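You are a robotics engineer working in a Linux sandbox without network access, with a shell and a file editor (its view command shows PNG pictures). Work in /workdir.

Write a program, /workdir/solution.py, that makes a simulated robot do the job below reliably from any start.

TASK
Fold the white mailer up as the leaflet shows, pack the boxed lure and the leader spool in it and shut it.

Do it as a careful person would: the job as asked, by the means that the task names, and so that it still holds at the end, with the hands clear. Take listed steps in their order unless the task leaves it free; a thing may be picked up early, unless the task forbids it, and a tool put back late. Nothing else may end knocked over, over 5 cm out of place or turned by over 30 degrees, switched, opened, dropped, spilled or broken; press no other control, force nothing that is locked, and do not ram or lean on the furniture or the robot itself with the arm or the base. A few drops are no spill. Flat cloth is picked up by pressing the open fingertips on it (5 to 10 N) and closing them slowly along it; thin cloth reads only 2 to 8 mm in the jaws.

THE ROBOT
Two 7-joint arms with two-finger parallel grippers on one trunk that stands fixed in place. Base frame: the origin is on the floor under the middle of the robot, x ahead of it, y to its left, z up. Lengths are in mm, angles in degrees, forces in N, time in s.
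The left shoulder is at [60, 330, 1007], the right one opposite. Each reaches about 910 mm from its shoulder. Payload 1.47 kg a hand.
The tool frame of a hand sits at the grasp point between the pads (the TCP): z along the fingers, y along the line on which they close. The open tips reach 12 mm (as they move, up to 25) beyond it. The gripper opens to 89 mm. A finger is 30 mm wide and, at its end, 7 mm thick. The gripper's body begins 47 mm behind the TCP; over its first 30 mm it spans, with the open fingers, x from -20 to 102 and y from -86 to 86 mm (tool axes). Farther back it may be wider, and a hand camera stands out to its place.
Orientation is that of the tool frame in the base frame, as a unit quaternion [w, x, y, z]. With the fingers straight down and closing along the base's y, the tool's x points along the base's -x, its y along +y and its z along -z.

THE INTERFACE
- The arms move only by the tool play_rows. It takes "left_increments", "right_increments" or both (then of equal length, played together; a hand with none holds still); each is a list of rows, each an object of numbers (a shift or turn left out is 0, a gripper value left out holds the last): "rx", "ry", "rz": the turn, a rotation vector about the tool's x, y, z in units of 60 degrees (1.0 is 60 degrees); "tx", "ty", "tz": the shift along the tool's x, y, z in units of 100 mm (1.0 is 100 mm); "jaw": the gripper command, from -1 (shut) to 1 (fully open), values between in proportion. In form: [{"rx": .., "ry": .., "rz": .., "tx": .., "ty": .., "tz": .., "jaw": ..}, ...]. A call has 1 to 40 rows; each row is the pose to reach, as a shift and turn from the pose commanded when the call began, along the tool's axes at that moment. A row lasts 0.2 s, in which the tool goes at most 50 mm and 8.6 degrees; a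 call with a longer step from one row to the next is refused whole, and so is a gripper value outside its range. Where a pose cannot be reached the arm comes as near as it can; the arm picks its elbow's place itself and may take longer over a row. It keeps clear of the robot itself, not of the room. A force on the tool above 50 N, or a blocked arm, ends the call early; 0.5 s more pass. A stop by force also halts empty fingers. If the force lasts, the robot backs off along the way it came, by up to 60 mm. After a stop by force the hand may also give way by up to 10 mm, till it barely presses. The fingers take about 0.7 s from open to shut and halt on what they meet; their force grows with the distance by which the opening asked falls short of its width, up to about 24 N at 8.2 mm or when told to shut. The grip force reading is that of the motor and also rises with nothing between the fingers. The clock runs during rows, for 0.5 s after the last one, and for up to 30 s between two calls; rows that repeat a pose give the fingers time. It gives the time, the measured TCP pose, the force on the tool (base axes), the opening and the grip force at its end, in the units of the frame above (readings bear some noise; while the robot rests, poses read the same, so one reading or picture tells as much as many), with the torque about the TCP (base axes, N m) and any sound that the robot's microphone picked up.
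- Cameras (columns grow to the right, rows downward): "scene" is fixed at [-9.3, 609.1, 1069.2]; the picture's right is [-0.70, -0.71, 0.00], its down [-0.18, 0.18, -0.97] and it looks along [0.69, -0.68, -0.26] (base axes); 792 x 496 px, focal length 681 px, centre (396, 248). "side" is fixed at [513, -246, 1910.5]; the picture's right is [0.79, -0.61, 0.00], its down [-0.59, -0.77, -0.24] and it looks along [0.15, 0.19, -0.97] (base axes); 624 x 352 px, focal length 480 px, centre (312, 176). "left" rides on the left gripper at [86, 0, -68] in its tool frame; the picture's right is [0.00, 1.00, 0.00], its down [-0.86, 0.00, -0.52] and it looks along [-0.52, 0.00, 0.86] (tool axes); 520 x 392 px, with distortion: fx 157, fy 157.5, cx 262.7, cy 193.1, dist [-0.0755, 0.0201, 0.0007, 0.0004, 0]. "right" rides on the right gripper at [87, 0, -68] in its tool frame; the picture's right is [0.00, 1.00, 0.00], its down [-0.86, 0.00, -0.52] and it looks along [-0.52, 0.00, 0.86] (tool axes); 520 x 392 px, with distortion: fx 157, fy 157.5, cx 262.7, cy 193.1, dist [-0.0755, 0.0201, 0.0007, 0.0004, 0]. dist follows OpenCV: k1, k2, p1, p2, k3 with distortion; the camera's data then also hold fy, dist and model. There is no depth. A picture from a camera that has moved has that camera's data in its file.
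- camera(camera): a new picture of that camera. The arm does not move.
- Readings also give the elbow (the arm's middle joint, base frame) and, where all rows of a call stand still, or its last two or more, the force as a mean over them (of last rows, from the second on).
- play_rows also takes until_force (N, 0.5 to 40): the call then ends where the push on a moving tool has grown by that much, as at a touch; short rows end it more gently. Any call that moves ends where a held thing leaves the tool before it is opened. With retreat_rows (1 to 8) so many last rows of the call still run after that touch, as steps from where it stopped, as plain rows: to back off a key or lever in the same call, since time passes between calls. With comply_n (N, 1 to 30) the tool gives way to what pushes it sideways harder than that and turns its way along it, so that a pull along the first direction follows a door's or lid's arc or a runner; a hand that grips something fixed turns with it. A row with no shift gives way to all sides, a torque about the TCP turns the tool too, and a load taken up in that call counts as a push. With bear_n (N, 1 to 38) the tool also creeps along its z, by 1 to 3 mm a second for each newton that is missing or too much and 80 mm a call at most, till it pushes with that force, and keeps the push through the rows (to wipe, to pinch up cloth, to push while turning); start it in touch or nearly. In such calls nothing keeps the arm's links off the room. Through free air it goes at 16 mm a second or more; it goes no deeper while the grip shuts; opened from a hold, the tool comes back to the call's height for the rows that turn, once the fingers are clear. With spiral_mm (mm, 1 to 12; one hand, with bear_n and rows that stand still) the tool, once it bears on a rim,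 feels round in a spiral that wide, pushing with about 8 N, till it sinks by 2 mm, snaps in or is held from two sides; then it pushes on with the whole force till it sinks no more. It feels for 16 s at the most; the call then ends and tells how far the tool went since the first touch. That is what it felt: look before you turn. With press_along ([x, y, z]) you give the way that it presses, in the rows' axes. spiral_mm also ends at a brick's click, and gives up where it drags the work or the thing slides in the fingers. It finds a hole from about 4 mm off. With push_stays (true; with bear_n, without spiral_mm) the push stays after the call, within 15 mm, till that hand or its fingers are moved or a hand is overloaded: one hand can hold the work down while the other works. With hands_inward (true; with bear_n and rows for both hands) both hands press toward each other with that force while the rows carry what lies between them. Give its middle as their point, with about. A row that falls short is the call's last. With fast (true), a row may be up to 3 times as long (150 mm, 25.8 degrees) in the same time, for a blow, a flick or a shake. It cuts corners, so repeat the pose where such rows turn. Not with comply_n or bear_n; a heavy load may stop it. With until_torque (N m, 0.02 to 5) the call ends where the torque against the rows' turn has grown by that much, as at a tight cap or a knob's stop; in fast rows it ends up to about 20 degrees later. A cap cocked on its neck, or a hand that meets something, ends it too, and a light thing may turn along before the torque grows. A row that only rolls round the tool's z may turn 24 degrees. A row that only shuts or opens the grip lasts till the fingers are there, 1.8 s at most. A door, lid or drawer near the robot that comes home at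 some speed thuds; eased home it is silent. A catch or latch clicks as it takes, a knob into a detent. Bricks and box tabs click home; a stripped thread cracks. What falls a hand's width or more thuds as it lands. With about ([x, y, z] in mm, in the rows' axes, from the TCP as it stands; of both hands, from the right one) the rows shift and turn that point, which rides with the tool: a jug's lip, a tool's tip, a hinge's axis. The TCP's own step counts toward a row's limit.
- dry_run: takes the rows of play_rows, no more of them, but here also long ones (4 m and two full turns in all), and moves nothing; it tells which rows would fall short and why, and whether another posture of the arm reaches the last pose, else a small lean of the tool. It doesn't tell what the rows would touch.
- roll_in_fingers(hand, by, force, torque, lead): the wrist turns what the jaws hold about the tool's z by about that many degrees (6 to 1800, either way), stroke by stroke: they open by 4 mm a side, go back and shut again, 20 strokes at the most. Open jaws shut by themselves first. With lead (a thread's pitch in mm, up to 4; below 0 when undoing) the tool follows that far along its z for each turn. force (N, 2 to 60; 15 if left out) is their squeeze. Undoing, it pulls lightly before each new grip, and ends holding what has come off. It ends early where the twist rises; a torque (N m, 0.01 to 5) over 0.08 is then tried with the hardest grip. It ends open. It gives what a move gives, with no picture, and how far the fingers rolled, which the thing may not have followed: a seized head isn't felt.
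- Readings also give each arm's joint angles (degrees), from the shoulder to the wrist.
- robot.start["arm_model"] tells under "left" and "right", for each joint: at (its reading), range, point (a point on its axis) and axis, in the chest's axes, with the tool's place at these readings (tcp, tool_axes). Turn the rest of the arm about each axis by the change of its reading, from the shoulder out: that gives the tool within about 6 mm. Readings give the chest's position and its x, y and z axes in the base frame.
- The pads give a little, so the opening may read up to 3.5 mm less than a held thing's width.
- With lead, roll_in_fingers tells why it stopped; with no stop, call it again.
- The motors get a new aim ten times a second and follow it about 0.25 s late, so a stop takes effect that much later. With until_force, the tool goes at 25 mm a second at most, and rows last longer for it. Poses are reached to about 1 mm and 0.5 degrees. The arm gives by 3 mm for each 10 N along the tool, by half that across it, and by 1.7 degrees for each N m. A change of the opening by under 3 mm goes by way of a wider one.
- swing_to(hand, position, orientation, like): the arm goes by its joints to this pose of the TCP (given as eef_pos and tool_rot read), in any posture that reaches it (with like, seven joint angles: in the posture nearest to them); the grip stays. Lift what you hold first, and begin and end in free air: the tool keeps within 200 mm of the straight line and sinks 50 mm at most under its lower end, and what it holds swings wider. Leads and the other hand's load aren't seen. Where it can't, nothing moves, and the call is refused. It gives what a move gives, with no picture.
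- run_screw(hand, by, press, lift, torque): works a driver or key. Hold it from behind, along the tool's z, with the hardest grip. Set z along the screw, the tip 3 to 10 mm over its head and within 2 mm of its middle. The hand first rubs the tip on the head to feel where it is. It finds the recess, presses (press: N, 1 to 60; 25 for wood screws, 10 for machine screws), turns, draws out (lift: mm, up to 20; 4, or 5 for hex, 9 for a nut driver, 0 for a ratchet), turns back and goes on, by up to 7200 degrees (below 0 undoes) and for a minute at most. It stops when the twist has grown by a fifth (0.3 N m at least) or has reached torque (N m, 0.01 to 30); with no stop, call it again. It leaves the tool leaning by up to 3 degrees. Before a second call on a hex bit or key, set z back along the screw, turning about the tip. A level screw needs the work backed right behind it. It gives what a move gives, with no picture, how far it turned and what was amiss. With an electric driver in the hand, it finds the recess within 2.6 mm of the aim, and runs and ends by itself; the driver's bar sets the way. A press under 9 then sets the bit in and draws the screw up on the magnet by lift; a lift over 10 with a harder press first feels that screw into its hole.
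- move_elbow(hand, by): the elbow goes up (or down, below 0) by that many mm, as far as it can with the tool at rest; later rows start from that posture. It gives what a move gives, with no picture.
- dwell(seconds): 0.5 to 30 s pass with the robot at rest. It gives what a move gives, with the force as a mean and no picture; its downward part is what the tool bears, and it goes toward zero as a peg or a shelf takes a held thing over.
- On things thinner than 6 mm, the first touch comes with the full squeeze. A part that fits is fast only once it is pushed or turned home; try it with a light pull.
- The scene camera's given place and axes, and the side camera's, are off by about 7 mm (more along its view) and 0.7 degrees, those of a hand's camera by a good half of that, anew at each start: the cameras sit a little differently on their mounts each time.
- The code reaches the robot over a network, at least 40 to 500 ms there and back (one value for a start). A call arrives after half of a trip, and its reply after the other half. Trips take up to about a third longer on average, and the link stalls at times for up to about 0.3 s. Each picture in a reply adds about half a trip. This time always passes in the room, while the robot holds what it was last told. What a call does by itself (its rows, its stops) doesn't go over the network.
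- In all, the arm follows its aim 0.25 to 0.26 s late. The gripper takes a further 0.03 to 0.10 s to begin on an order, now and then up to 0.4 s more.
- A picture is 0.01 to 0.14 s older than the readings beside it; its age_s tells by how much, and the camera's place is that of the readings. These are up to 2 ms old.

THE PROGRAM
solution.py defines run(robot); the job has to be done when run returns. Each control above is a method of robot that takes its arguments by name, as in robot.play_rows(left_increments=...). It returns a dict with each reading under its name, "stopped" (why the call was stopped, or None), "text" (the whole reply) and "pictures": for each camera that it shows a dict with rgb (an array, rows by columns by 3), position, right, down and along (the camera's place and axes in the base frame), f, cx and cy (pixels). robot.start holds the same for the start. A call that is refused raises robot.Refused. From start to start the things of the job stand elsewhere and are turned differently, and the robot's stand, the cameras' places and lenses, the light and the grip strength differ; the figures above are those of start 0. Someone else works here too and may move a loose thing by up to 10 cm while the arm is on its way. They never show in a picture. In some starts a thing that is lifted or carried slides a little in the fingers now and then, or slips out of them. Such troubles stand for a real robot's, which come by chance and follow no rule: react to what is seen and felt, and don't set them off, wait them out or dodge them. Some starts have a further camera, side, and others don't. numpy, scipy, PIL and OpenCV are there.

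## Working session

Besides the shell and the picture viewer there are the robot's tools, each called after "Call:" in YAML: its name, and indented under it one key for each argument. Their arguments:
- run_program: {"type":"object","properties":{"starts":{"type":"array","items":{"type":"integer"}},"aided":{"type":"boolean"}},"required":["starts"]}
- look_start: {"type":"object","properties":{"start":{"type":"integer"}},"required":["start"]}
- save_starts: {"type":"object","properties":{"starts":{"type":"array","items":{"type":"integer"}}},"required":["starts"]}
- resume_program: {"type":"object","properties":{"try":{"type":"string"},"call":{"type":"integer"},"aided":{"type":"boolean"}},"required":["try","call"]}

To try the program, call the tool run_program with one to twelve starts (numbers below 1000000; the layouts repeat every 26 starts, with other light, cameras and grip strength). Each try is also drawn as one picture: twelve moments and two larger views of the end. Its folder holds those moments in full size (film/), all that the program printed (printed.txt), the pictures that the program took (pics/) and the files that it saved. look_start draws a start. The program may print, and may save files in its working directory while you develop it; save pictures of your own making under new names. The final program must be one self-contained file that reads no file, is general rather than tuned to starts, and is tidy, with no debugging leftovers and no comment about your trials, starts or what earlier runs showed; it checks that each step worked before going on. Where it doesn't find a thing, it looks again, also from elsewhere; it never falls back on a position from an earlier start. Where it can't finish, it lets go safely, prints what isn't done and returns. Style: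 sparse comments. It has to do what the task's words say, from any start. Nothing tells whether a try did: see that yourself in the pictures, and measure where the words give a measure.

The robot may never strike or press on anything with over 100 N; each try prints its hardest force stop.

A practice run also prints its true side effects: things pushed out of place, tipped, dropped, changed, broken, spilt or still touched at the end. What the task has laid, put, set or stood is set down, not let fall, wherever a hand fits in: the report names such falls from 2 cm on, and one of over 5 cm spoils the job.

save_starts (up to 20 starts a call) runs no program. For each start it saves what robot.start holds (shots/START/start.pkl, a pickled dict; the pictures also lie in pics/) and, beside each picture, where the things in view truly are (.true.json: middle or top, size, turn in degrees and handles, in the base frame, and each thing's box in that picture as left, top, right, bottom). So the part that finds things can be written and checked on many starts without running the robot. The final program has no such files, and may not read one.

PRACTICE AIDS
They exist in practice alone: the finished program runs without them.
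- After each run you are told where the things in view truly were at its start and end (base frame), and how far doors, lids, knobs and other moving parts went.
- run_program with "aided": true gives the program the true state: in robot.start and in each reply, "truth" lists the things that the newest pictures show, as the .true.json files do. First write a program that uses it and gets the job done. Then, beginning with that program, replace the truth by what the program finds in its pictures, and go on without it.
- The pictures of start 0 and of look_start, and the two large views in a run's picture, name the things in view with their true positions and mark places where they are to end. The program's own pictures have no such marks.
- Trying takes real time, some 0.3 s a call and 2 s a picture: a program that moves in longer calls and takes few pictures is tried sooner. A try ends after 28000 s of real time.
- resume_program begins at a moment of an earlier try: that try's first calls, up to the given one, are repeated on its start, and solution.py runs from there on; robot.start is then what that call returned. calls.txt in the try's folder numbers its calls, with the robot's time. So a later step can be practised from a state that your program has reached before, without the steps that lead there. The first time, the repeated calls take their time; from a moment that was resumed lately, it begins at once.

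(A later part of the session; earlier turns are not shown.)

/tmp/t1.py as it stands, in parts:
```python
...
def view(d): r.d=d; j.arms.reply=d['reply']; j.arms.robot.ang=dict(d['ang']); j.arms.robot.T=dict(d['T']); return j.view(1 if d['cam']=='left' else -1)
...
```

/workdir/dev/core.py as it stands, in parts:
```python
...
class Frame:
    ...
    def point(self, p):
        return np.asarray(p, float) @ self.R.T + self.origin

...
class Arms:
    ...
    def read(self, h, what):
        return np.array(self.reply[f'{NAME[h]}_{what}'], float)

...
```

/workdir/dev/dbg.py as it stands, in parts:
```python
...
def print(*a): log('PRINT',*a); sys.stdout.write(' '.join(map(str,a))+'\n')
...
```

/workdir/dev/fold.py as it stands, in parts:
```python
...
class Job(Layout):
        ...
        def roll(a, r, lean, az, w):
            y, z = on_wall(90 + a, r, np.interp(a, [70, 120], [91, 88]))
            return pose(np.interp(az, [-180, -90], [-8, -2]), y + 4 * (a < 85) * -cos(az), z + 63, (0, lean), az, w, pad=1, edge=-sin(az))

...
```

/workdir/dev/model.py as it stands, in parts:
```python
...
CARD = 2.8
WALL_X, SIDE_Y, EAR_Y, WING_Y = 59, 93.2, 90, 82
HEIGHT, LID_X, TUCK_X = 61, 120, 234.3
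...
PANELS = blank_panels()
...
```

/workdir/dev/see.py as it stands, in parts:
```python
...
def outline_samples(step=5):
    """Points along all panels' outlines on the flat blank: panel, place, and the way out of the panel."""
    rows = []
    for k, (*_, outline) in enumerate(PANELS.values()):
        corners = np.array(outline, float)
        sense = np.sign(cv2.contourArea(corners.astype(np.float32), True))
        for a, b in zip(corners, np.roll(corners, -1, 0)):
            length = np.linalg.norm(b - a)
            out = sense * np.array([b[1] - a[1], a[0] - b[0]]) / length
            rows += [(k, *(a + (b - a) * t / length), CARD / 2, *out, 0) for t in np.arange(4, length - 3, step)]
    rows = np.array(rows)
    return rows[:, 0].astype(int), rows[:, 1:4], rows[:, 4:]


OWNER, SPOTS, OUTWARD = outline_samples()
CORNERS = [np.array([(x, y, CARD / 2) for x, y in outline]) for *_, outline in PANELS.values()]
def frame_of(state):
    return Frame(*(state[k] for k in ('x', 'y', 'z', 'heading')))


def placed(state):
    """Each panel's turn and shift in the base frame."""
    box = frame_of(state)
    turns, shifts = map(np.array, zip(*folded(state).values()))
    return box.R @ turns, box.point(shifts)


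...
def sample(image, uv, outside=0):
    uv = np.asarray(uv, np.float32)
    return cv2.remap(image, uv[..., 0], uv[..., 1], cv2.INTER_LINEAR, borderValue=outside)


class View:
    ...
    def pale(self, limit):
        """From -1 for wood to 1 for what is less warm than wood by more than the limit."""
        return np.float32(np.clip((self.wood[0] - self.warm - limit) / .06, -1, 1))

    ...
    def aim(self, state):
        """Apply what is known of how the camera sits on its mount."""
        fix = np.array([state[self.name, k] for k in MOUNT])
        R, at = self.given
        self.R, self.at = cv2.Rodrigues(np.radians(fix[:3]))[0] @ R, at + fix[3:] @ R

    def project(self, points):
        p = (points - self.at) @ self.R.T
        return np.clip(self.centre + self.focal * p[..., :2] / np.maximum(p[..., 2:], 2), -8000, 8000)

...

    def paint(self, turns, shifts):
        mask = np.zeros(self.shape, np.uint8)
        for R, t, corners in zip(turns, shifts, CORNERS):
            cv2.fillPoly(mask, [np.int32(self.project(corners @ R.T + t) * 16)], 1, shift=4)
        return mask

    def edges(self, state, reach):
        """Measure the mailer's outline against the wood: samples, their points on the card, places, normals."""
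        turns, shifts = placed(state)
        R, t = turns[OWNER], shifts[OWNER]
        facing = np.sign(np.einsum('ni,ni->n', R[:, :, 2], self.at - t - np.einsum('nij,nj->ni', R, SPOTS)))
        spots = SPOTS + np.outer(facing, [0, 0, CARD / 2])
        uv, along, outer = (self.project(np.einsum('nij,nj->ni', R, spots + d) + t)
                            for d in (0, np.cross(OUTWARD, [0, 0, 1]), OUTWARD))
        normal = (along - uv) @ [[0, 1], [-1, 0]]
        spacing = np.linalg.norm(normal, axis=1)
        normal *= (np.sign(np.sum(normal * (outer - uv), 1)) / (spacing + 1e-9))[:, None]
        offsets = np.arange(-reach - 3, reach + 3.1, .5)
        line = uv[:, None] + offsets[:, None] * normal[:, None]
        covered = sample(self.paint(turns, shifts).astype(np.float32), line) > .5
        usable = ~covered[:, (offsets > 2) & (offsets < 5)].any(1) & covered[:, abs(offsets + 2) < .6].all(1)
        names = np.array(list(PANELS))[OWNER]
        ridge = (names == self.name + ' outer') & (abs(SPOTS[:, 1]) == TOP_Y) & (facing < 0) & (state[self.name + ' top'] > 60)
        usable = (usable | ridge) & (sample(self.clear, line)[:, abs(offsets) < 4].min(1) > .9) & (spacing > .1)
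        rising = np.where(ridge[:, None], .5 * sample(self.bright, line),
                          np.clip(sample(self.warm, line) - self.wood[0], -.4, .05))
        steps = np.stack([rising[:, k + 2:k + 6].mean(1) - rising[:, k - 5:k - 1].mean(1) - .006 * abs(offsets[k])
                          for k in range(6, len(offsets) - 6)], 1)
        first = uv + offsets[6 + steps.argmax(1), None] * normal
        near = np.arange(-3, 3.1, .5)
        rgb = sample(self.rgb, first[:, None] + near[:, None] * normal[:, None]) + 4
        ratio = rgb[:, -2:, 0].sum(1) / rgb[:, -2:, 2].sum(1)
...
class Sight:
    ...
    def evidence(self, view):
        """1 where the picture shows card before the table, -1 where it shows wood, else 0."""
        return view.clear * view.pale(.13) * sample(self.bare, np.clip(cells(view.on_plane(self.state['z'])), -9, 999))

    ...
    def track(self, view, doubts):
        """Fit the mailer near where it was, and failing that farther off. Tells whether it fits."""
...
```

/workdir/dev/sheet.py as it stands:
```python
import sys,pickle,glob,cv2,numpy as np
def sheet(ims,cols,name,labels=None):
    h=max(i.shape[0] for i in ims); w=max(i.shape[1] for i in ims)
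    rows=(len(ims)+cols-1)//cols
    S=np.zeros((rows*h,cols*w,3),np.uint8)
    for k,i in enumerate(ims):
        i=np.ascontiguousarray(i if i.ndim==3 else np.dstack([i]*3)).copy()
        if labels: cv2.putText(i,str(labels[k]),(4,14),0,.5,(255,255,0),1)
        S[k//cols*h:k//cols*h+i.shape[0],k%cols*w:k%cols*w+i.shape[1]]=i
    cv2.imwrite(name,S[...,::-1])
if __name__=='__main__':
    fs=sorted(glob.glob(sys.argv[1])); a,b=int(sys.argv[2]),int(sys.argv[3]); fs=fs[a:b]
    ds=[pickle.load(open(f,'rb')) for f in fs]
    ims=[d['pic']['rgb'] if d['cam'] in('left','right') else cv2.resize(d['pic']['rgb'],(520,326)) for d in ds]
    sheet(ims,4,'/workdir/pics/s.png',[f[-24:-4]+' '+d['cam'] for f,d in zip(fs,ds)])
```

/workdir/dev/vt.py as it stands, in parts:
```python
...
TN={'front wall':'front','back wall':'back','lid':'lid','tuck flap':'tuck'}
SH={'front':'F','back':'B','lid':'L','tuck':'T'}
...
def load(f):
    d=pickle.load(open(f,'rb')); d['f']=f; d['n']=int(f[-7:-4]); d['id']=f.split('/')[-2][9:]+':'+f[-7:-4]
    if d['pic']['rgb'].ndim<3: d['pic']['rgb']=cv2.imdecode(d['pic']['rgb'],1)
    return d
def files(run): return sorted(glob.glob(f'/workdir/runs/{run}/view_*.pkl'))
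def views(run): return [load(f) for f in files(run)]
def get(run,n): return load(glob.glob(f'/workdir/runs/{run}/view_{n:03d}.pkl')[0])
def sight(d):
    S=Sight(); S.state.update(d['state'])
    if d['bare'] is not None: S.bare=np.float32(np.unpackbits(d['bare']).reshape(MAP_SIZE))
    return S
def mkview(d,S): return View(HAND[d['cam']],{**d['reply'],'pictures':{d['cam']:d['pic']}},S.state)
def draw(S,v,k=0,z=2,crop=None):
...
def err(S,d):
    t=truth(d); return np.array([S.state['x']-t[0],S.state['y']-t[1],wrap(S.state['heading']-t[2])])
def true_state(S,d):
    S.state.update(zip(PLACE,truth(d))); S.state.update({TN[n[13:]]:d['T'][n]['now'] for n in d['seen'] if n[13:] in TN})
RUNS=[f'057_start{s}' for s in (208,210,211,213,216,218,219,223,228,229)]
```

View /workdir/pics/s.png

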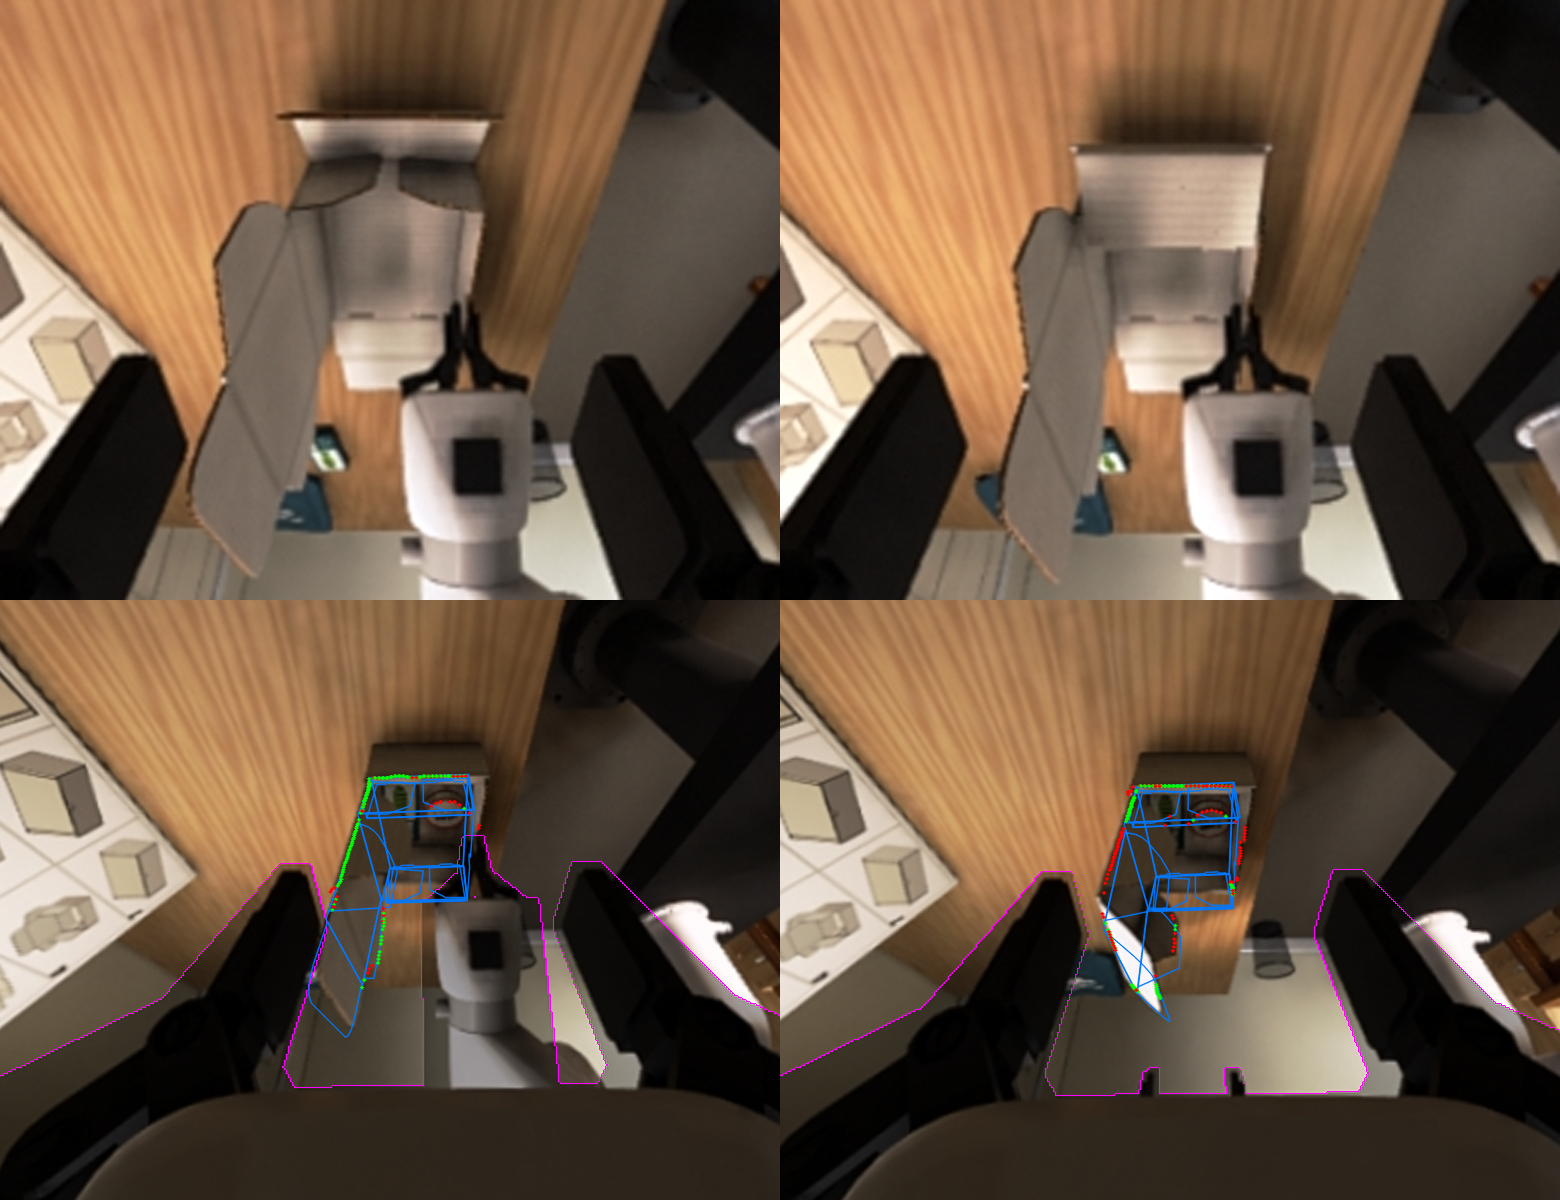

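```bash
cd /workdir; cat > /tmp/e4.py <<'E'
import sys; sys.path.insert(0,'/workdir/dev')
from vt import *
for run in RUNS:
    g={'left':[],'right':[]}
    for f in files(run):
        d=pickle.load(open(f,'rb')); r=d['reply']
        for h in g:
            if r[h+'_gripper_width']<60 and r[h+'_gripper_force']>3: g[h].append((r[h+'_gripper_width'],r[h+'_gripper_force']))
    print(run,{h:[tuple(x) for x in v][:3]+[x for x in v if x[0]>30][:2] for h,v in g.items()})
E
python3 /tmp/e4.py; sed -n 152,160p runs/057_start228/calls.txt | cut -c1-250; grep -h -A1 -E "roll_side:19" runs/05[67]_start*/log.txt | grep -E "roll_side:19" | grep -E "[rl]i=(9|10|11)" | head -0; for f in runs/057_start*/log.txt; do echo $f; grep -B1 -m1 "roll_side:19" $f | cut -c1-120;  grep -B1 "roll_side:19.*li=" $f | head -2| cut -c1-120; done
```

```text
057_start208 {'left': [(0.1, 21.4), (0.1, 21.0), (0.1, 21.8), (44.2, 27.8)], 'right': [(0.0, 23.0), (0.0, 22.3), (52.6, 6.3), (52.6, 6.3), (52.5, 5.7)]}
057_start210 {'left': [(0.0, 22.6), (0.0, 22.4), (0.0, 22.3), (44.0, 27.3)], 'right': [(0.3, 23.0), (0.3, 22.3), (0.3, 22.3), (51.9, 5.3), (51.4, 4.6)]}
057_start211 {'left': [(0.0, 19.7), (0.0, 17.1), (0.3, 19.0)], 'right': []}
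057_start213 {'left': [(0.2, 19.3), (0.2, 19.1), (0.2, 19.5), (44.0, 23.5)], 'right': [(0.0, 19.3), (0.0, 19.2), (51.2, 5.1), (51.2, 5.1), (51.2, 4.8)]}
057_start216 {'left': [(0.0, 19.7), (0.0, 19.1), (0.0, 19.2), (43.8, 25.2), (44.1, 25.1)], 'right': [(0.0, 18.8), (0.0, 18.7), (0.0, 19.5), (51.8, 5.6), (51.3, 4.9)]}
057_start218 {'left': [(0.0, 20.7), (0.0, 20.1), (0.0, 20.9), (43.8, 27.8)], 'right': [(0.0, 19.9), (0.0, 20.1), (51.8, 5.2), (51.8, 5.2), (51.8, 5.1)]}
057_start219 {'left': [(0.1, 21.1), (0.1, 20.8), (0.1, 21.0), (44.1, 25.6)], 'right': [(0.0, 21.0), (0.0, 21.1), (0.0, 21.2), (51.5, 5.6), (51.3, 4.4)]}
057_start223 {'left': [(0.0, 22.4), (0.0, 23.1), (2.7, 25.5), (44.0, 27.6)], 'right': [(0.0, 22.7), (0.0, 22.3), (51.6, 4.6), (51.6, 4.6), (51.6, 4.0)]}
057_start228 {'left': [(0.0, 16.8), (0.0, 17.2), (3.2, 5.6)], 'right': [(0.1, 17.1), (0.1, 17.3), (52.8, 5.6), (52.8, 5.6), (52.6, 5.1)]}
057_start229 {'left': [(0.3, 22.4), (0.3, 23.0), (0.3, 22.6)], 'right': [(0.1, 20.0), (0.1, 19.5), (51.9, 4.5), (51.9, 4.5), (51.4, 5.1)]}
152 436.0 s play_rows
153 438.3 s play_rows
154 441.2 s play_rows
155 443.2 s play_rows
156 445.1 s play_rows
157 448.9 s play_rows
158 451.8 s play_rows
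159 453.9 s play_rows
160 457.2 s play_rows
runs/057_start208/log.txt
[150] roll_side:17<make_side l[-0.6  0.6  6.5]w3 r[0.1 1.4 1. ]w31 B=85 ri=59 rt=95
[151] roll_side:19<make_side l[ 0.1 -0.3  5.8]w3 r[-1.2  1.2  4.6]w10 ri=107 rt=74
[197] roll_side:17<make_side l[ 0.8 -0.1  2. ]w31 r[ 0.1 -0.7  6. ]w3 li=62 lt=92
[198] roll_side:19<make_side l[-0.8  0.9  5.8]w11 r[ 0.1 -0.4  5.6]w3 li=109 lt=70 M[590, 10, 741, 0, 0]
runs/057_start210/log.txt
[168] roll_side:17<make_side l[-0.5  0.7  7.1]w3 r[ 0.6 -1.7  4.2]w32 B=85 ri=57 rt=96
[169] roll_side:19<make_side l[-0.2  0.6  6.3]w3 r[-2.3 -0.9  6.3]w12 ri=108 rt=70
  [216] STOP stopped in row 14 (left hand): the held thing left the tool; the commanded pose is now the measured one
[216] roll_side:19<make_side l[0.2 1.  6. ]w23 r[-0.3 -0.7  6.8]w3 li=99 lt=80
runs/057_start211/log.txt
runs/057_start213/log.txt
[171] roll_side:17<make_side l[-0.3 -0.2 -0. ]w3 r[0.5 0.5 2. ]w31 rt=95 ri=59
[172] roll_side:19<make_side l[-0.2 -0.6  0. ]w3 r[0.4 0.7 4.4]w10 B=86 rt=69 ri=110
[218] roll_side:17<make_side l[ 0.2 -1.   2.1]w31 r[-0.2 -0.8  5.8]w3 li=62 lt=93
[219] roll_side:19<make_side l[-0.  -0.   3.9]w14 r[-0.3 -0.9  5.7]w3 li=101 lt=78
runs/057_start216/log.txt
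[196] roll_side:17<make_side l[-0.2  0.5  4.8]w3 r[ 0.8 -1.   3.2]w32 B=85 rt=95 ri=58
[197] roll_side:19<make_side l[0.5 0.2 4.8]w3 r[0.3 1.1 3.7]w10 rt=69 ri=109
[243] roll_side:17<make_side l[0.2 0.6 2.4]w30 r[ 0.2 -0.2  7.1]w3 li=63 lt=92
[244] roll_side:19<make_side l[1.  0.1 3.7]w11 r[-0.1 -0.3  6.8]w3 li=109 lt=69
runs/057_start218/log.txt
  [142] STOP stopped in row 14 (right hand): the held thing left the tool; the commanded pose is now the measured one
[142] roll_side:19<make_side l[ 0.5 -0.5  7.9]w3 r[-1.6  1.3  2.1]w13 rt=78 ri=101
  [189] STOP stopped in row 14 (left hand): the held thing left the tool; the commanded pose is now the measured one
[189] roll_side:19<make_side l[ 0.2 -0.8  2.9]w10 r[ 0.1 -0.1  6.6]w3 lt=80 li=100
runs/057_start219/log.txt
[148] roll_side:17<make_side l[-0.6  1.1  5.9]w3 r[-0.  -1.1  3.1]w32 ri=58 rt=95 B=85
[149] roll_side:19<make_side l[-0.4  0.9  5.5]w3 r[-1.4 -1.5  7.5]w12 ri=107 rt=70
[194] roll_side:17<make_side l[ 0.5 -0.7  2.3]w31 r[-0.4 -0.5  6.2]w3 li=61 lt=93
[195] roll_side:19<make_side l[-0.5  0.3  4.2]w10 r[ 0.3 -0.   5.7]w3 li=107 lt=73
runs/057_start223/log.txt
[139] roll_side:17<make_side l[-0.5  1.   6.8]w3 r[-0.5 -0.9  1.8]w31 B=85 ri=60 rt=94
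[140] roll_side:19<make_side l[0.  0.8 6.4]w3 r[-1.4 -0.   8.2]w11 ri=109 rt=70
[186] roll_side:17<make_side l[ 0.1 -1.5  1.3]w31 r[-0.5 -0.1  5.6]w3 lt=92 li=63
[187] roll_side:19<make_side l[ 0.5 -2.5  2.2]w10 r[-0.1  0.7  5.4]w3 lt=69 li=110
runs/057_start228/log.txt
[156] roll_side:17<make_side l[-0.4  1.1  6.5]w3 r[ 0.1 -2.   3.1]w32
[157] roll_side:19<make_side l[-0.3  0.1  5.8]w3 r[-0.6  1.5  6.3]w20 rt=79 ri=90
runs/057_start229/log.txt
```

```bash
cd /workdir; cat > /tmp/e5.py <<'E'
import sys; sys.path.insert(0,'/workdir/dev')
from vt import *
from collections import defaultdict
names=list(PANELS); R=defaultdict(list); N=defaultdict(int)
def seg(i):
    o=np.array(PANELS[names[OWNER[i]]][3],float); p=SPOTS[i,:2]; best=None
    for a,b in zip(o,np.roll(o,-1,0)):
        t=np.clip((p-a)@(b-a)/((b-a)@(b-a)),0,1); e=np.linalg.norm(a+t*(b-a)-p)
        if best is None or e<best[0]: best=(e,a,b)
    return best[1],best[2]
SEG=[seg(i) for i in range(len(OWNER))]
for run in RUNS:
    for f in files(run):
        d=load(f)
        if 'doubts' not in d: continue
        S=sight(d); s=1 if d['cam']=='left' else -1
        near=d['cam']+' outer'
        if d['ang'].get(near,0)<85 or d['ang'].get('lid',0)>20: continue
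        v=mkview(d,S); true_state(S,d); v.aim(S.state)
        i,spots,uv,normal=v.edges(S.state,3); turns,shifts=placed(S.state)
        pts=np.einsum('nij,nj->ni',turns[OWNER[i]],spots)+shifts[OWNER[i]]
        r=np.sum((uv-v.project(pts))*normal,1); N[d['cam']]+=1
        per=defaultdict(list)
        for k,e in zip(i,r):
            n=names[OWNER[k]].replace(d['cam'],'near').replace('left','far').replace('right','far'); a,b=SEG[k]
            if 'wing' in n: key=(n,)
            else: key=(n,)+tuple(sorted([(round(a[0]),round(a[1]*s)),(round(b[0]),round(b[1]*s))]))
            per[key].append(e)
        for key,e in per.items(): R[key,d['cam']].append((np.median(e),len(e)))
print(N)
for key in sorted({k for k,c in R}):
    o=''
    for c in ('left','right'):
        a=np.array(R.get((key,c),[(0,0)])); 
        o+=f' | n{a[:,1].sum()/N[c]:5.1f} {np.average(a[:,0],weights=a[:,1]+1e-9):5.2f} sd{a[:,0].std():4.2f}'
    if max(np.array(R.get((key,c),[(0,0)]))[:,1].sum()/N[c] for c in N)>1.5: print(f'{str(key):50s}',o)
E
python3 /tmp/e5.py
```

```text
defaultdict(<class 'int'>, {'right': 58, 'left': 57})
('back', (59, 90), (120, 90))                       | n 10.2  0.32 sd0.77 | n  5.4 -0.75 sd0.48
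('far back ear', (116, -121), (117, -90))           | n  1.9  1.47 sd0.94 | n  2.0  1.06 sd1.52
('far front ear', (-117, -90), (-62, -90))          | n  1.9  1.48 sd0.48 | n  2.3  1.14 sd0.88
('far inner', (-56, -161), (56, -161))              | n 16.0  1.55 sd0.66 | n 14.6  1.62 sd0.96
('far outer', (-60, -154), (-60, -93))              | n  2.5  0.93 sd0.65 | n  2.9  0.81 sd0.82
('far outer', (-60, -154), (60, -154))              | n 16.3  0.57 sd0.64 | n 15.0  0.62 sd0.93
('far top', (-56, -154), (56, -154))                | n 15.5 -0.19 sd0.65 | n 14.3 -0.11 sd0.97
('far wing',)                                       | n 15.6  0.12 sd0.56 | n 13.6  0.06 sd0.67
('floor', (-59, 93), (59, 93))                      | n 22.9 -0.43 sd0.28 | n 19.6 -0.50 sd0.66
('front', (-120, -90), (-120, -10))                 | n  7.6  0.38 sd0.29 | n  7.7  0.26 sd0.23
('front', (-120, 10), (-120, 90))                   | n 14.0  0.43 sd0.31 | n 13.5  0.49 sd0.22
('front', (-120, 90), (-59, 90))                    | n  9.0  2.17 sd0.26 | n  8.7  2.11 sd0.17
('lid', (120, -82), (234, -82))                     | n  3.4  1.10 sd0.79 | n  4.7  1.41 sd0.56
('lid', (120, 82), (234, 82))                       | n  4.2 -0.19 sd0.98 | n  9.2 -1.05 sd0.76
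('lid', (234, -82), (234, 82))                      | n  8.3  1.51 sd0.75 | n  5.2  1.41 sd1.18
('near back ear', (62, 90), (62, 144))              | n  6.1  0.74 sd0.46 | n  5.6  0.14 sd0.75
('near back ear', (62, 90), (117, 90))              | n  9.2 -0.33 sd0.86 | n  4.3 -1.65 sd0.57
('near front ear', (-117, 90), (-62, 90))           | n  9.4  1.35 sd0.25 | n  8.9  1.27 sd0.20
('near front ear', (-62, 90), (-62, 144))           | n  9.9  0.65 sd0.29 | n  9.4  0.59 sd0.68
('near outer', (-60, 93), (-60, 154))               | n 10.5  0.39 sd0.20 | n  9.4  0.37 sd0.22
('near outer', (-60, 93), (60, 93))                 | n 22.9 -1.31 sd0.29 | n 18.8 -1.36 sd0.67
('near outer', (-60, 154), (60, 154))               | n 16.6  0.43 sd0.22 | n 19.4  0.30 sd0.26
('near outer', (60, 93), (60, 154))                 | n 10.2 -0.21 sd0.78 | n  3.9 -1.49 sd0.63
('near wing',)                                      | n 23.9 -0.52 sd0.68 | n 23.1 -1.29 sd0.76
('tuck', (234, -78), (234, 78))                     | n  7.2  0.26 sd0.62 | n  4.5 -0.01 sd0.79
('tuck', (234, -78), (270, -78))                    | n  1.9  0.26 sd0.54 | n  0.7  0.52 sd0.73
('tuck', (234, 78), (270, 78))                      | n  2.6 -0.42 sd0.92 | n  2.7 -0.66 sd0.83
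('tuck', (290, -58), (290, 58))                     | n  5.4  0.51 sd1.04 | n  4.4  0.20 sd1.47
```

```bash
cd /workdir/dev; cp see.py /tmp/see_057.py; python3 - <<'E'
import re
s=open('see.py').read()
s=s.replace('''    rows = np.array(rows)
    return rows[:, 0].astype(int), rows[:, 1:4], rows[:, 4:]
''','''    rows = np.array(rows)
    rows = rows[(abs(rows[:, 1]) > WALL_X + .1) | (abs(rows[:, 2]) > SIDE_Y + .1)]
    return rows[:, 0].astype(int), rows[:, 1:4], rows[:, 4:]
''')
s=s.replace('''    """Points along all panels' outlines on the flat blank: panel, place, and the way out of the panel."""''',
'''    """Points along the panels' outlines, but for the floor's creases: panel, place, and the way out of the panel."""''')
s=s.replace('''    def paint(self, turns, shifts):
        mask = np.zeros(self.shape, np.uint8)
        for R, t, corners in zip(turns, shifts, CORNERS):
            cv2.fillPoly(mask, [np.int32(self.project(corners @ R.T + t) * 16)], 1, shift=4)
        return mask
''','''    def paint(self, turns, shifts, zoom=1):
        mask = np.zeros(np.multiply(self.shape, zoom), np.uint8)
        for R, t, corners in zip(turns, shifts, CORNERS):
            cv2.fillPoly(mask, [np.int32(self.project(corners @ R.T + t) * 16 * zoom)], 1, shift=4)
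        return mask
''')
s=s.replace('''        R, t = turns[OWNER], shifts[OWNER]
        facing = np.sign(np.einsum('ni,ni->n', R[:, :, 2], self.at - t - np.einsum('nij,nj->ni', R, SPOTS)))
        spots''','''        normals = turns[:, :, 2]
        sides = np.sign(np.sum(normals * (self.at - shifts), 1) - CARD / 2)
        R, t, facing = turns[OWNER], shifts[OWNER], sides[OWNER]
        spots''')
s=s.replace('''        covered = sample(self.paint(turns, shifts).astype(np.float32), line) > .5
        usable = ~covered[:, (offsets > 2) & (offsets < 5)].any(1) & covered[:, abs(offsets + 2) < .6].all(1)
''','''        covered = sample(self.paint(turns, shifts + normals * sides[:, None] * CARD / 2, 4), 4 * line) > 0
        usable = ~covered[:, (offsets > .2) & (offsets < 5)].any(1) & covered[:, abs(offsets + 2) < .6].all(1)
''')
s=s.replace('''        """1 where the picture shows card before the table, -1 where it shows wood, else 0."""
        return view.clear * view.pale(.13) * sample(''','''        """1 where the picture shows card before the table, -1 where it shows lit wood, else 0."""
        lit = np.clip((view.bright - view.wood[2] + .6) / .2, 0, 1)
        return view.clear * np.maximum(view.pale(.13), -lit) * sample(''')
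open('see.py','w').write(s)
E
cat > /tmp/e6.py <<'E'
import sys; sys.path.insert(0,'/workdir/dev')
from vt import *
from collections import defaultdict
runs=[r for a in sys.argv[1:] for r in sorted(x.split('/')[-1] for x in glob.glob('/workdir/runs/'+a+'*'))] or RUNS
E=defaultdict(list); A=defaultdict(list)
for run in runs:
    for f in files(run):
        d=load(f)
        if 'doubts' not in d: continue
        S=sight(d); v=mkview(d,S); ok=S.track(v,d['doubts']); e=err(S,d); a=d['ang']; c=d['cam']
        stage='shut' if a.get('lid',0)>30 else 'box' if a.get(c+' outer',0)>85 else 'side' if a.get(c+' outer',0)>15 else 'walls' if a.get('back',0)>60 else 'flat'
        E[stage,c].append([*e,*S.overlap])
        now={TN[n[13:]]:d['T'][n]['now'] for n in d['seen'] if n[13:] in TN}
        for k,db in d['doubts'].items():
            if k in now and db>10: A[k.replace('left ','').replace('right ',''),round(d['state'][k],-1)].append(S.state[k]-now[k])
        if not ok or np.any(abs(e)>[2.2,2.2,1.2]): print(d['id'],c,stage,ok,e,f'{S.overlap[0]:.2f}',S.overlap[1])
for k,v in sorted(E.items()): v=np.array(v); print(k,len(v),'mean',v[:,:3].mean(0),'sd',v[:,:3].std(0),'min ov %.2f n %d'%tuple(v[:,3:].min(0)))
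for k,v in sorted(A.items()): print(k,len(v),np.percentile(v,[0,50,100]),end='; ')
E
time python3 /tmp/e6.py
```

```text
208:223 left box True [-2.3 -0.8  0.1] 0.98 122
208:261 right box True [-2.6  1.   0.2] 0.98 109
208:298 right box True [-2.6  1.4 -0.3] 0.97 112
210:177 right box True [-0.6  2.3 -0.1] 0.93 106
210:254 left box True [-2.7 -1.4 -0.3] 0.97 130
210:265 left box True [-3.4 -1.8 -0.3] 0.97 118
210:273 right box True [-2.4  1.3  0. ] 0.96 117
210:284 right box True [-2.6  2.1  0.2] 0.97 94
210:290 right box True [-2.9  2.3  0.2] 0.99 102
210:299 left box True [-2.3 -1.8 -0.2] 0.99 106
210:305 left box True [-2.3 -1.9 -0.3] 0.98 103
213:162 right side True [-0.3  4.4 -0. ] 0.93 150
213:180 right box True [ 0.3  2.4 -0. ] 0.93 103
213:254 left box True [-2.3 -1.1 -0.4] 0.98 146
213:276 right box True [-2.3  1.3  0.2] 0.98 96
213:281 right box True [-2.5  1.5  0.1] 0.98 103
216:326 right box True [-2.5  1.1  0.3] 0.96 105
216:331 right box True [-2.2  3.3 -0. ] 0.96 94
218:254 right box True [-2.8  2.   0.3] 0.97 106
218:260 right box True [-2.3  1.4 -0.1] 0.98 119
219:157 right box True [0.  2.6 0. ] 0.94 105
219:255 right box True [-2.9  1.7  0.4] 0.98 98
219:260 right box True [-3.   2.1  0.4] 0.98 114
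223:177 left side True [-0.7 -2.7 -0.4] 0.98 95
228:204 right side True [-4.   0.9  0.5] 0.89 93
228:248 right side True [-6.9  0.1  1.5] 0.90 79
228:253 right side True [-0.4  2.3  0.1] 0.95 122
228:289 right side True [-11.3   0.9   0.7] 0.91 106
('box', 'left') 57 mean [-1.4 -1.1 -0.1] sd [0.6 0.5 0.2] min ov 0.94 n 93
('box', 'right') 58 mean [-1.5  1.4 -0.1] sd [0.8 0.5 0.3] min ov 0.93 n 85
('flat', 'left') 41 mean [-0.1  0.   0. ] sd [0.5 0.5 0.1] min ov 0.96 n 143
('shut', 'right') 7 mean [-0.9  0.6 -0.1] sd [0.4 0.4 0.1] min ov 0.96 n 95
('side', 'left') 7 mean [-0.9 -1.4 -0.2] sd [0.5 0.6 0.1] min ov 0.96 n 95
('side', 'right') 14 mean [-1.7  1.6  0.2] sd [3.3 1.  0.4] min ov 0.89 n 79
('walls', 'left') 29 mean [-0.2 -0.4 -0.1] sd [0.4 0.5 0.1] min ov 0.96 n 131
('walls', 'right') 32 mean [-0.1  0.3  0.1] sd [0.5 0.3 0.1] min ov 0.94 n 121
('back', 20) 12 [-0.8 -0.2  0.3]; ('back', 90) 15 [0.5 1.1 1.8]; ('back', 100) 8 [0.4 0.7 1.2]; ('back ear', -40) 16 [-3.3 -0.1  1.2]; ('back ear', 80) 15 [ 3.4  6.1 12.6]; ('front', 60) 8 [-2.6 -1.1 -0.2]; ('front', 70) 9 [-2.8 -0.9 -0.4]; ('front ear', 80) 15 [-4.2  5.8 11.3]; ('inner', 100) 18 [-1.4 -1.1 51.8]; ('lid', 0) 16 [-1.9 -0.7  0.8]; ('lid', 90) 7 [-6.5 -5.2  4.2]; ('outer', 90.0) 10 [-1.4 -0.5  8.1]; ('top', 80) 17 [ 0.2  1.1 31.8]; ('tuck', 90) 7 [-15.1  -0.5  -0.4]; 
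real	2m34.742s
user	2m31.929s
sys	0m3.640s
```

```bash
cd /workdir; sed -i 's/if d\[.ang.\].get(near,0)<85 or/if not float(sys.argv[1])<d["ang"].get(near,0)<float(sys.argv[2]) or/' /tmp/e5.py; python3 /tmp/e5.py 85 99;  python3 /tmp/e5.py 20 40
```

```text
defaultdict(<class 'int'>, {'right': 58, 'left': 57})
('far top', (-56, -154), (56, -154))                | n 15.6 -0.19 sd0.65 | n 14.3 -0.11 sd0.97
('far wing',)                                       | n 15.4  0.13 sd0.56 | n 13.5  0.06 sd0.67
('front', (-120, -90), (-120, -10))                 | n  7.3  0.37 sd0.29 | n  7.3  0.26 sd0.23
('front', (-120, 10), (-120, 90))                   | n 14.0  0.43 sd0.31 | n 13.5  0.49 sd0.22
('near back ear', (62, 90), (117, 90))              | n  7.6 -0.45 sd0.84 | n  3.3 -1.68 sd0.69
('near outer', (-60, 93), (-60, 154))               | n 10.5  0.39 sd0.20 | n  9.4  0.37 sd0.22
('near outer', (-60, 154), (60, 154))               | n 16.6  0.43 sd0.22 | n 19.4  0.30 sd0.26
('near outer', (60, 93), (60, 154))                 | n  7.0 -0.33 sd1.01 | n  2.6 -1.70 sd0.56
('near wing',)                                      | n 23.9 -0.51 sd0.68 | n 23.1 -1.29 sd0.76
('tuck', (234, -78), (234, 78))                     | n  6.9  0.23 sd0.21 | n  4.2 -0.02 sd0.79
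('tuck', (234, -78), (270, -78))                    | n  1.9  0.26 sd0.54 | n  0.7  0.52 sd0.73
('tuck', (234, 78), (270, 78))                      | n  2.6 -0.42 sd0.92 | n  2.7 -0.66 sd0.83
('tuck', (290, -58), (290, 58))                     | n  4.6  0.38 sd1.11 | n  4.4  0.18 sd1.48
defaultdict(<class 'int'>, {'right': 10, 'left': 7})
('back', (59, -90), (120, -90))                     | n  0.0  0.00 sd0.00 | n  3.0 -0.26 sd0.46
('far inner', (-20, -220), (20, -220))              | n  0.0  0.00 sd0.00 | n  2.0 -0.09 sd0.10
('far inner', (21, -222), (41, -222))               | n  0.0  0.00 sd0.00 | n  3.0 -0.27 sd0.18
('far inner', (53, -220), (56, -161))               | n  0.0  0.00 sd0.00 | n 11.0 -0.06 sd0.14
('far top', (-56, -154), (56, -154))                | n 12.9 -0.13 sd0.64 | n  0.0  0.00 sd0.00
('far wing',)                                       | n 14.4  0.30 sd0.11 | n 13.1  0.25 sd0.18
('front', (-120, 10), (-120, 90))                   | n 14.3  0.46 sd0.19 | n 12.1  0.53 sd0.25
('near back ear', (62, 90), (117, 90))              | n 10.0 -1.42 sd0.38 | n  8.2 -1.78 sd0.36
('near front ear', (-117, 90), (-62, 90))           | n 10.0 -0.03 sd0.20 | n  8.3 -0.04 sd0.42
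('near inner', (-56, 161), (-53, 220))              | n  0.0  0.00 sd0.00 | n  1.9 -0.19 sd0.22
('near inner', (-56, 161), (56, 161))               | n 15.4 -1.92 sd1.43 | n  8.1 -0.56 sd1.54
('near inner', (53, 220), (56, 161))                | n  0.0  0.00 sd0.00 | n  2.2 -0.48 sd0.33
('near outer', (-60, 93), (-60, 154))               | n 10.6  0.39 sd0.28 | n  9.7  0.36 sd0.31
('near outer', (-60, 154), (60, 154))               | n  3.1 -1.24 sd0.00 | n  0.0  0.00 sd0.00
('near outer', (60, 93), (60, 154))                 | n 10.9  0.15 sd0.27 | n  9.0  0.10 sd0.42
('near top', (-56, 154), (56, 154))                 | n  0.0  0.00 sd0.00 | n  4.4 -1.30 sd0.55
('near top', (-56, 161), (56, 161))                 | n  3.1 -1.38 sd0.00 | n  0.0  0.00 sd0.00
('near wing',)                                      | n 25.0 -0.19 sd0.20 | n 24.9 -0.64 sd0.36
('tuck', (234, -78), (270, -78))                    | n  2.6  0.22 sd0.10 | n  0.0  0.00 sd0.00
('tuck', (234, 78), (270, 78))                      | n  3.1 -0.07 sd0.11 | n  3.2 -0.40 sd0.55
('tuck', (290, -58), (290, 58))                     | n  3.3  0.54 sd0.44 | n  5.7  0.09 sd0.39
```

```bash
cd /workdir; cat > /tmp/e3.py <<'E'
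import sys; sys.path.insert(0,'/workdir/dev')
from vt import *
ims=[]
for run,n in (('057_start213',162),('057_start213',180),('057_start210',265),('057_start218',254)):
    d=get(run,n); S=sight(d); v=mkview(d,S); true_state(S,d); v.aim(S.state)
    E=[v.edges(S.state,3)]; i,spots,uv,normal=E[0]; turns,shifts=placed(S.state)
    pts=np.einsum('nij,nj->ni',turns[OWNER[i]],spots)+shifts[OWNER[i]]
    S.dbg=E,np.sum((uv-v.project(pts))*normal,1),0
    im=draw(S,v,0,5); c=np.int32(v.project(frame_of(S.state).point([[0,0,40]]))[0]*5); ims.append(im[c[1]-330:c[1]+270,c[0]-390:c[0]+390])
    print({SH[k]:round(S.state[k]) for k in SH})
sheet(ims,2,'/workdir/pics/s.png')
E
python3 /tmp/e3.py
```

```text
{'F': 90, 'B': 84, 'L': 1, 'T': 0, 'lfe': -4, 'lbe': -38, 'lo': 1, 'lt': 0, 'li': 0, 'lw': 0, 'rfe': 84, 'rbe': 76, 'ro': 33, 'rt': 27, 'ri': 4, 'rw': 0}
{'F': 90, 'B': 86, 'L': 1, 'T': 0, 'lfe': -4, 'lbe': -37, 'lo': 1, 'lt': 0, 'li': 0, 'lw': 0, 'rfe': 90, 'rbe': 76, 'ro': 90, 'rt': 80, 'ri': 99, 'rw': 0}
{'F': 91, 'B': 84, 'L': 1, 'T': 0, 'lfe': 90, 'lbe': 90, 'lo': 90, 'lt': 81, 'li': 98, 'lw': 0, 'rfe': 90, 'rbe': 90, 'ro': 90, 'rt': 80, 'ri': 99, 'rw': 0}
{'F': 90, 'B': 86, 'L': 0, 'T': 0, 'lfe': 90, 'lbe': 90, 'lo': 90, 'lt': 80, 'li': 99, 'lw': 0, 'rfe': 90, 'rbe': 90, 'ro': 90, 'rt': 81, 'ri': 99, 'rw': 0}
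```

View /workdir/pics/s.png

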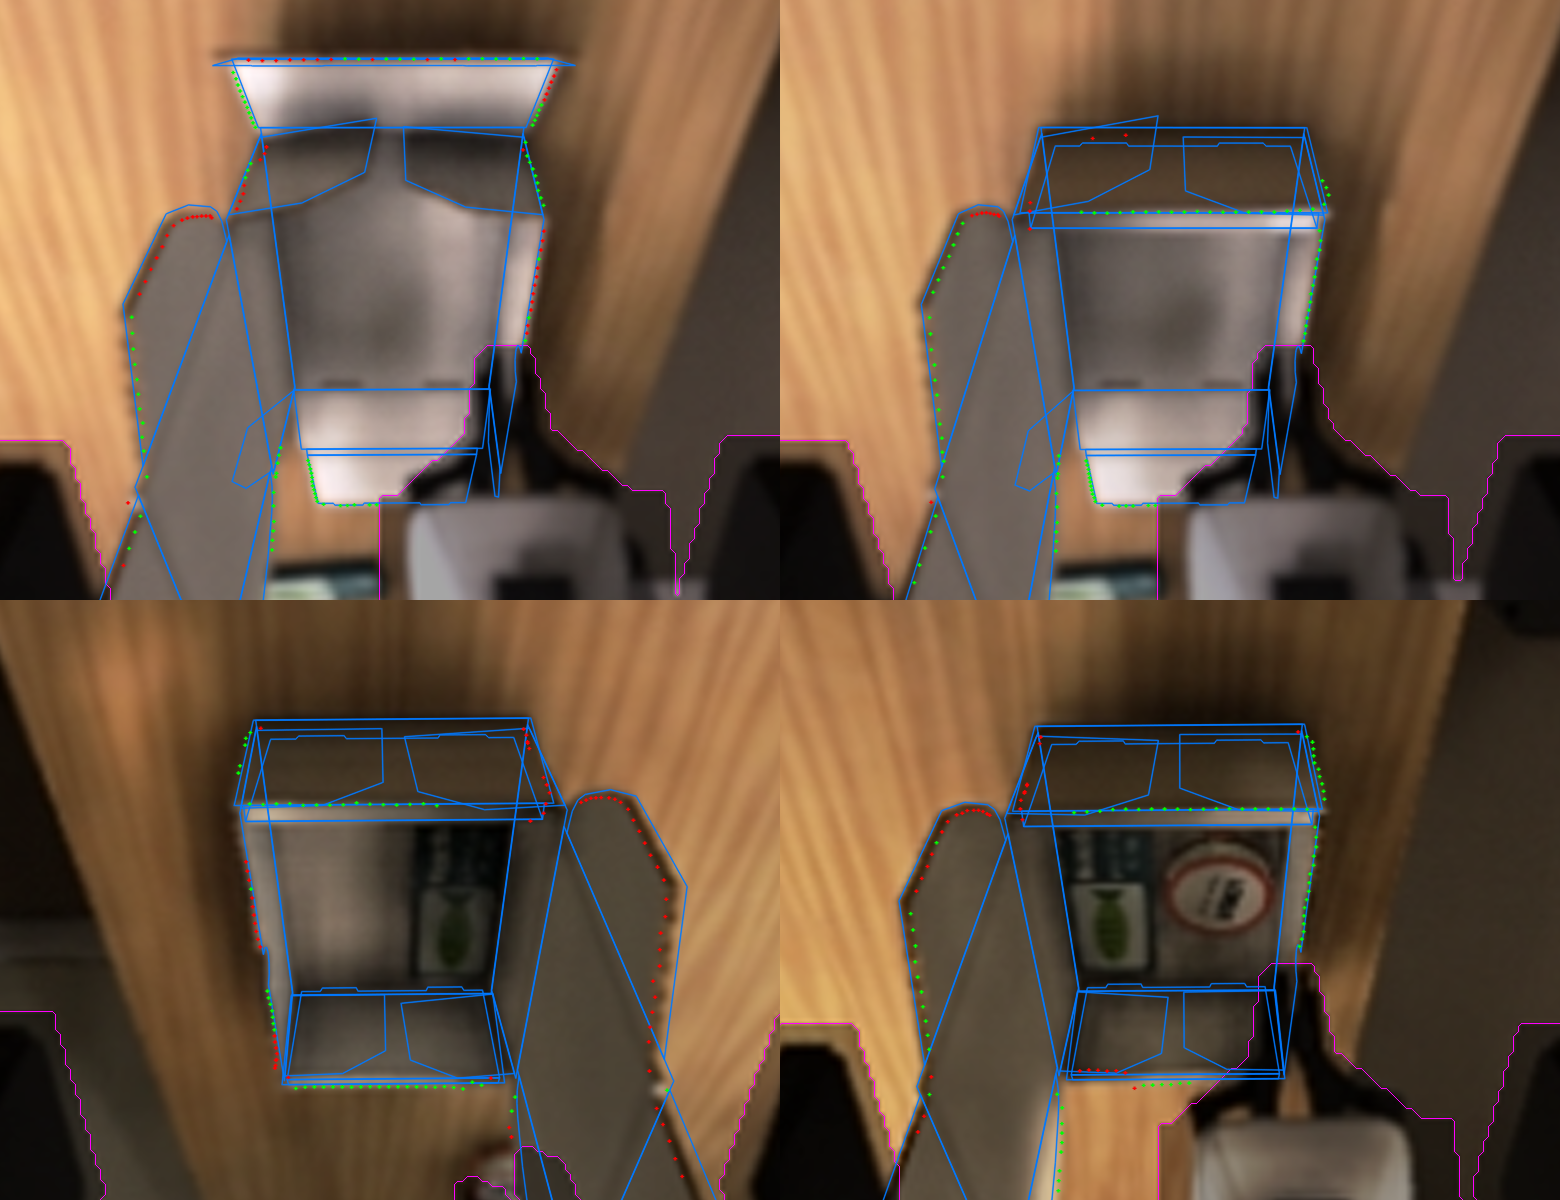

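```bash
cd /workdir/dev; python3 - <<'E'
s=open('see.py').read()
s=s.replace('''    rows = np.array(rows)
    rows = rows[(abs(rows[:, 1]) > WALL_X + .1) | (abs(rows[:, 2]) > SIDE_Y + .1)]
    return rows[:, 0].astype(int), rows[:, 1:4], rows[:, 4:]
''','''    rows = np.array(rows)
    x, y = np.abs(rows[:, 1:3]).T
    rows = rows[~((x < LID_X) & (y < SIDE_Y + .1) & ((x < WALL_X + .1) | (rows[:, 1] > 0)) | (x > LID_X) & (x < 150))]
    return rows[:, 0].astype(int), rows[:, 1:4], rows[:, 4:]
''')
s=s.replace('''        sides = np.sign(np.sum(normals * (self.at - shifts), 1) - CARD / 2)
''','''        heights = np.sum(normals * (self.at - shifts), 1) - CARD / 2
        sides = np.sign(heights)
''')
s=s.replace('''.min(1) > .9) & (spacing > .1)''','''.min(1) > .9) & (spacing > .1) & (abs(heights[OWNER]) > 45)''')
open('see.py','w').write(s)
E
time python3 /tmp/e6.py
```

```text
208:298 right box True [-2.7  1.5 -0.3] 0.97 106
210:265 left box True [-3.2 -1.5 -0.3] 0.97 106
210:290 right box True [-2.9  2.2  0.2] 0.99 91
210:305 left box True [-2.2 -1.8 -0.3] 0.97 84
213:162 right side True [-0.3  3.8  0. ] 0.93 124
216:326 right box True [-2.2  0.9  0.3] 0.96 94
216:331 right box True [-2.1  3.4 -0. ] 0.96 75
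218:254 right box True [-2.4  1.7  0.3] 0.97 95
219:255 right box True [-2.2  1.4  0.2] 0.98 85
223:177 left side True [-0.8 -2.7 -0.4] 0.98 85
223:251 right box True [-2.3  1.   0.5] 0.98 83
228:145 right side True [ 0.2  2.3 -0. ] 0.95 92
228:204 right side True [-7.8 -1.2  2.4] 0.90 89
228:248 right side True [-8.8 -1.5  2.8] 0.91 95
228:289 right side True [-10.8  -0.9   1.7] 0.90 83
('box', 'left') 57 mean [-1.4 -1.1 -0.1] sd [0.5 0.4 0.2] min ov 0.94 n 79
('box', 'right') 58 mean [-1.3  1.2 -0.1] sd [0.7 0.5 0.2] min ov 0.93 n 73
('flat', 'left') 41 mean [-0.  0.  0.] sd [0.5 0.5 0.1] min ov 0.96 n 131
('shut', 'right') 7 mean [-0.9  0.6 -0.1] sd [0.4 0.5 0.1] min ov 0.96 n 94
('side', 'left') 7 mean [-0.8 -1.3 -0.2] sd [0.4 0.6 0.1] min ov 0.96 n 85
('side', 'right') 14 mean [-2.1  1.1  0.5] sd [3.7 1.4 1. ] min ov 0.90 n 83
('walls', 'left') 29 mean [-0.2 -0.4 -0.1] sd [0.4 0.5 0.1] min ov 0.96 n 116
('walls', 'right') 32 mean [-0.1  0.3  0.1] sd [0.4 0.3 0.1] min ov 0.89 n 75
('back', 20) 12 [-0.5 -0.1  0.9]; ('back', 90) 15 [0.3 1.1 1.8]; ('back', 100) 8 [0.5 1.1 3. ]; ('back ear', -40) 16 [-3.4 -0.5  1. ]; ('back ear', 80) 15 [-0.2  2.1  3.9]; ('front', 60) 8 [-2.6 -1.2 -0.3]; ('front', 70) 9 [-2.9 -0.9 -0.3]; ('front ear', 80) 15 [-4.   5.2 10.9]; ('inner', 100) 18 [-1.4 -1.1 50.4]; ('lid', 0) 16 [-1.3 -0.5  0.7]; ('lid', 90) 7 [-6.2 -3.4  4.2]; ('outer', 90.0) 10 [-1.3 -0.1  8.3]; ('top', 80) 17 [ 0.2  1.1 30.3]; ('tuck', 90) 7 [-0.5 -0.5 -0.4]; 
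real	2m34.046s
user	2m31.152s
sys	0m3.791s
```

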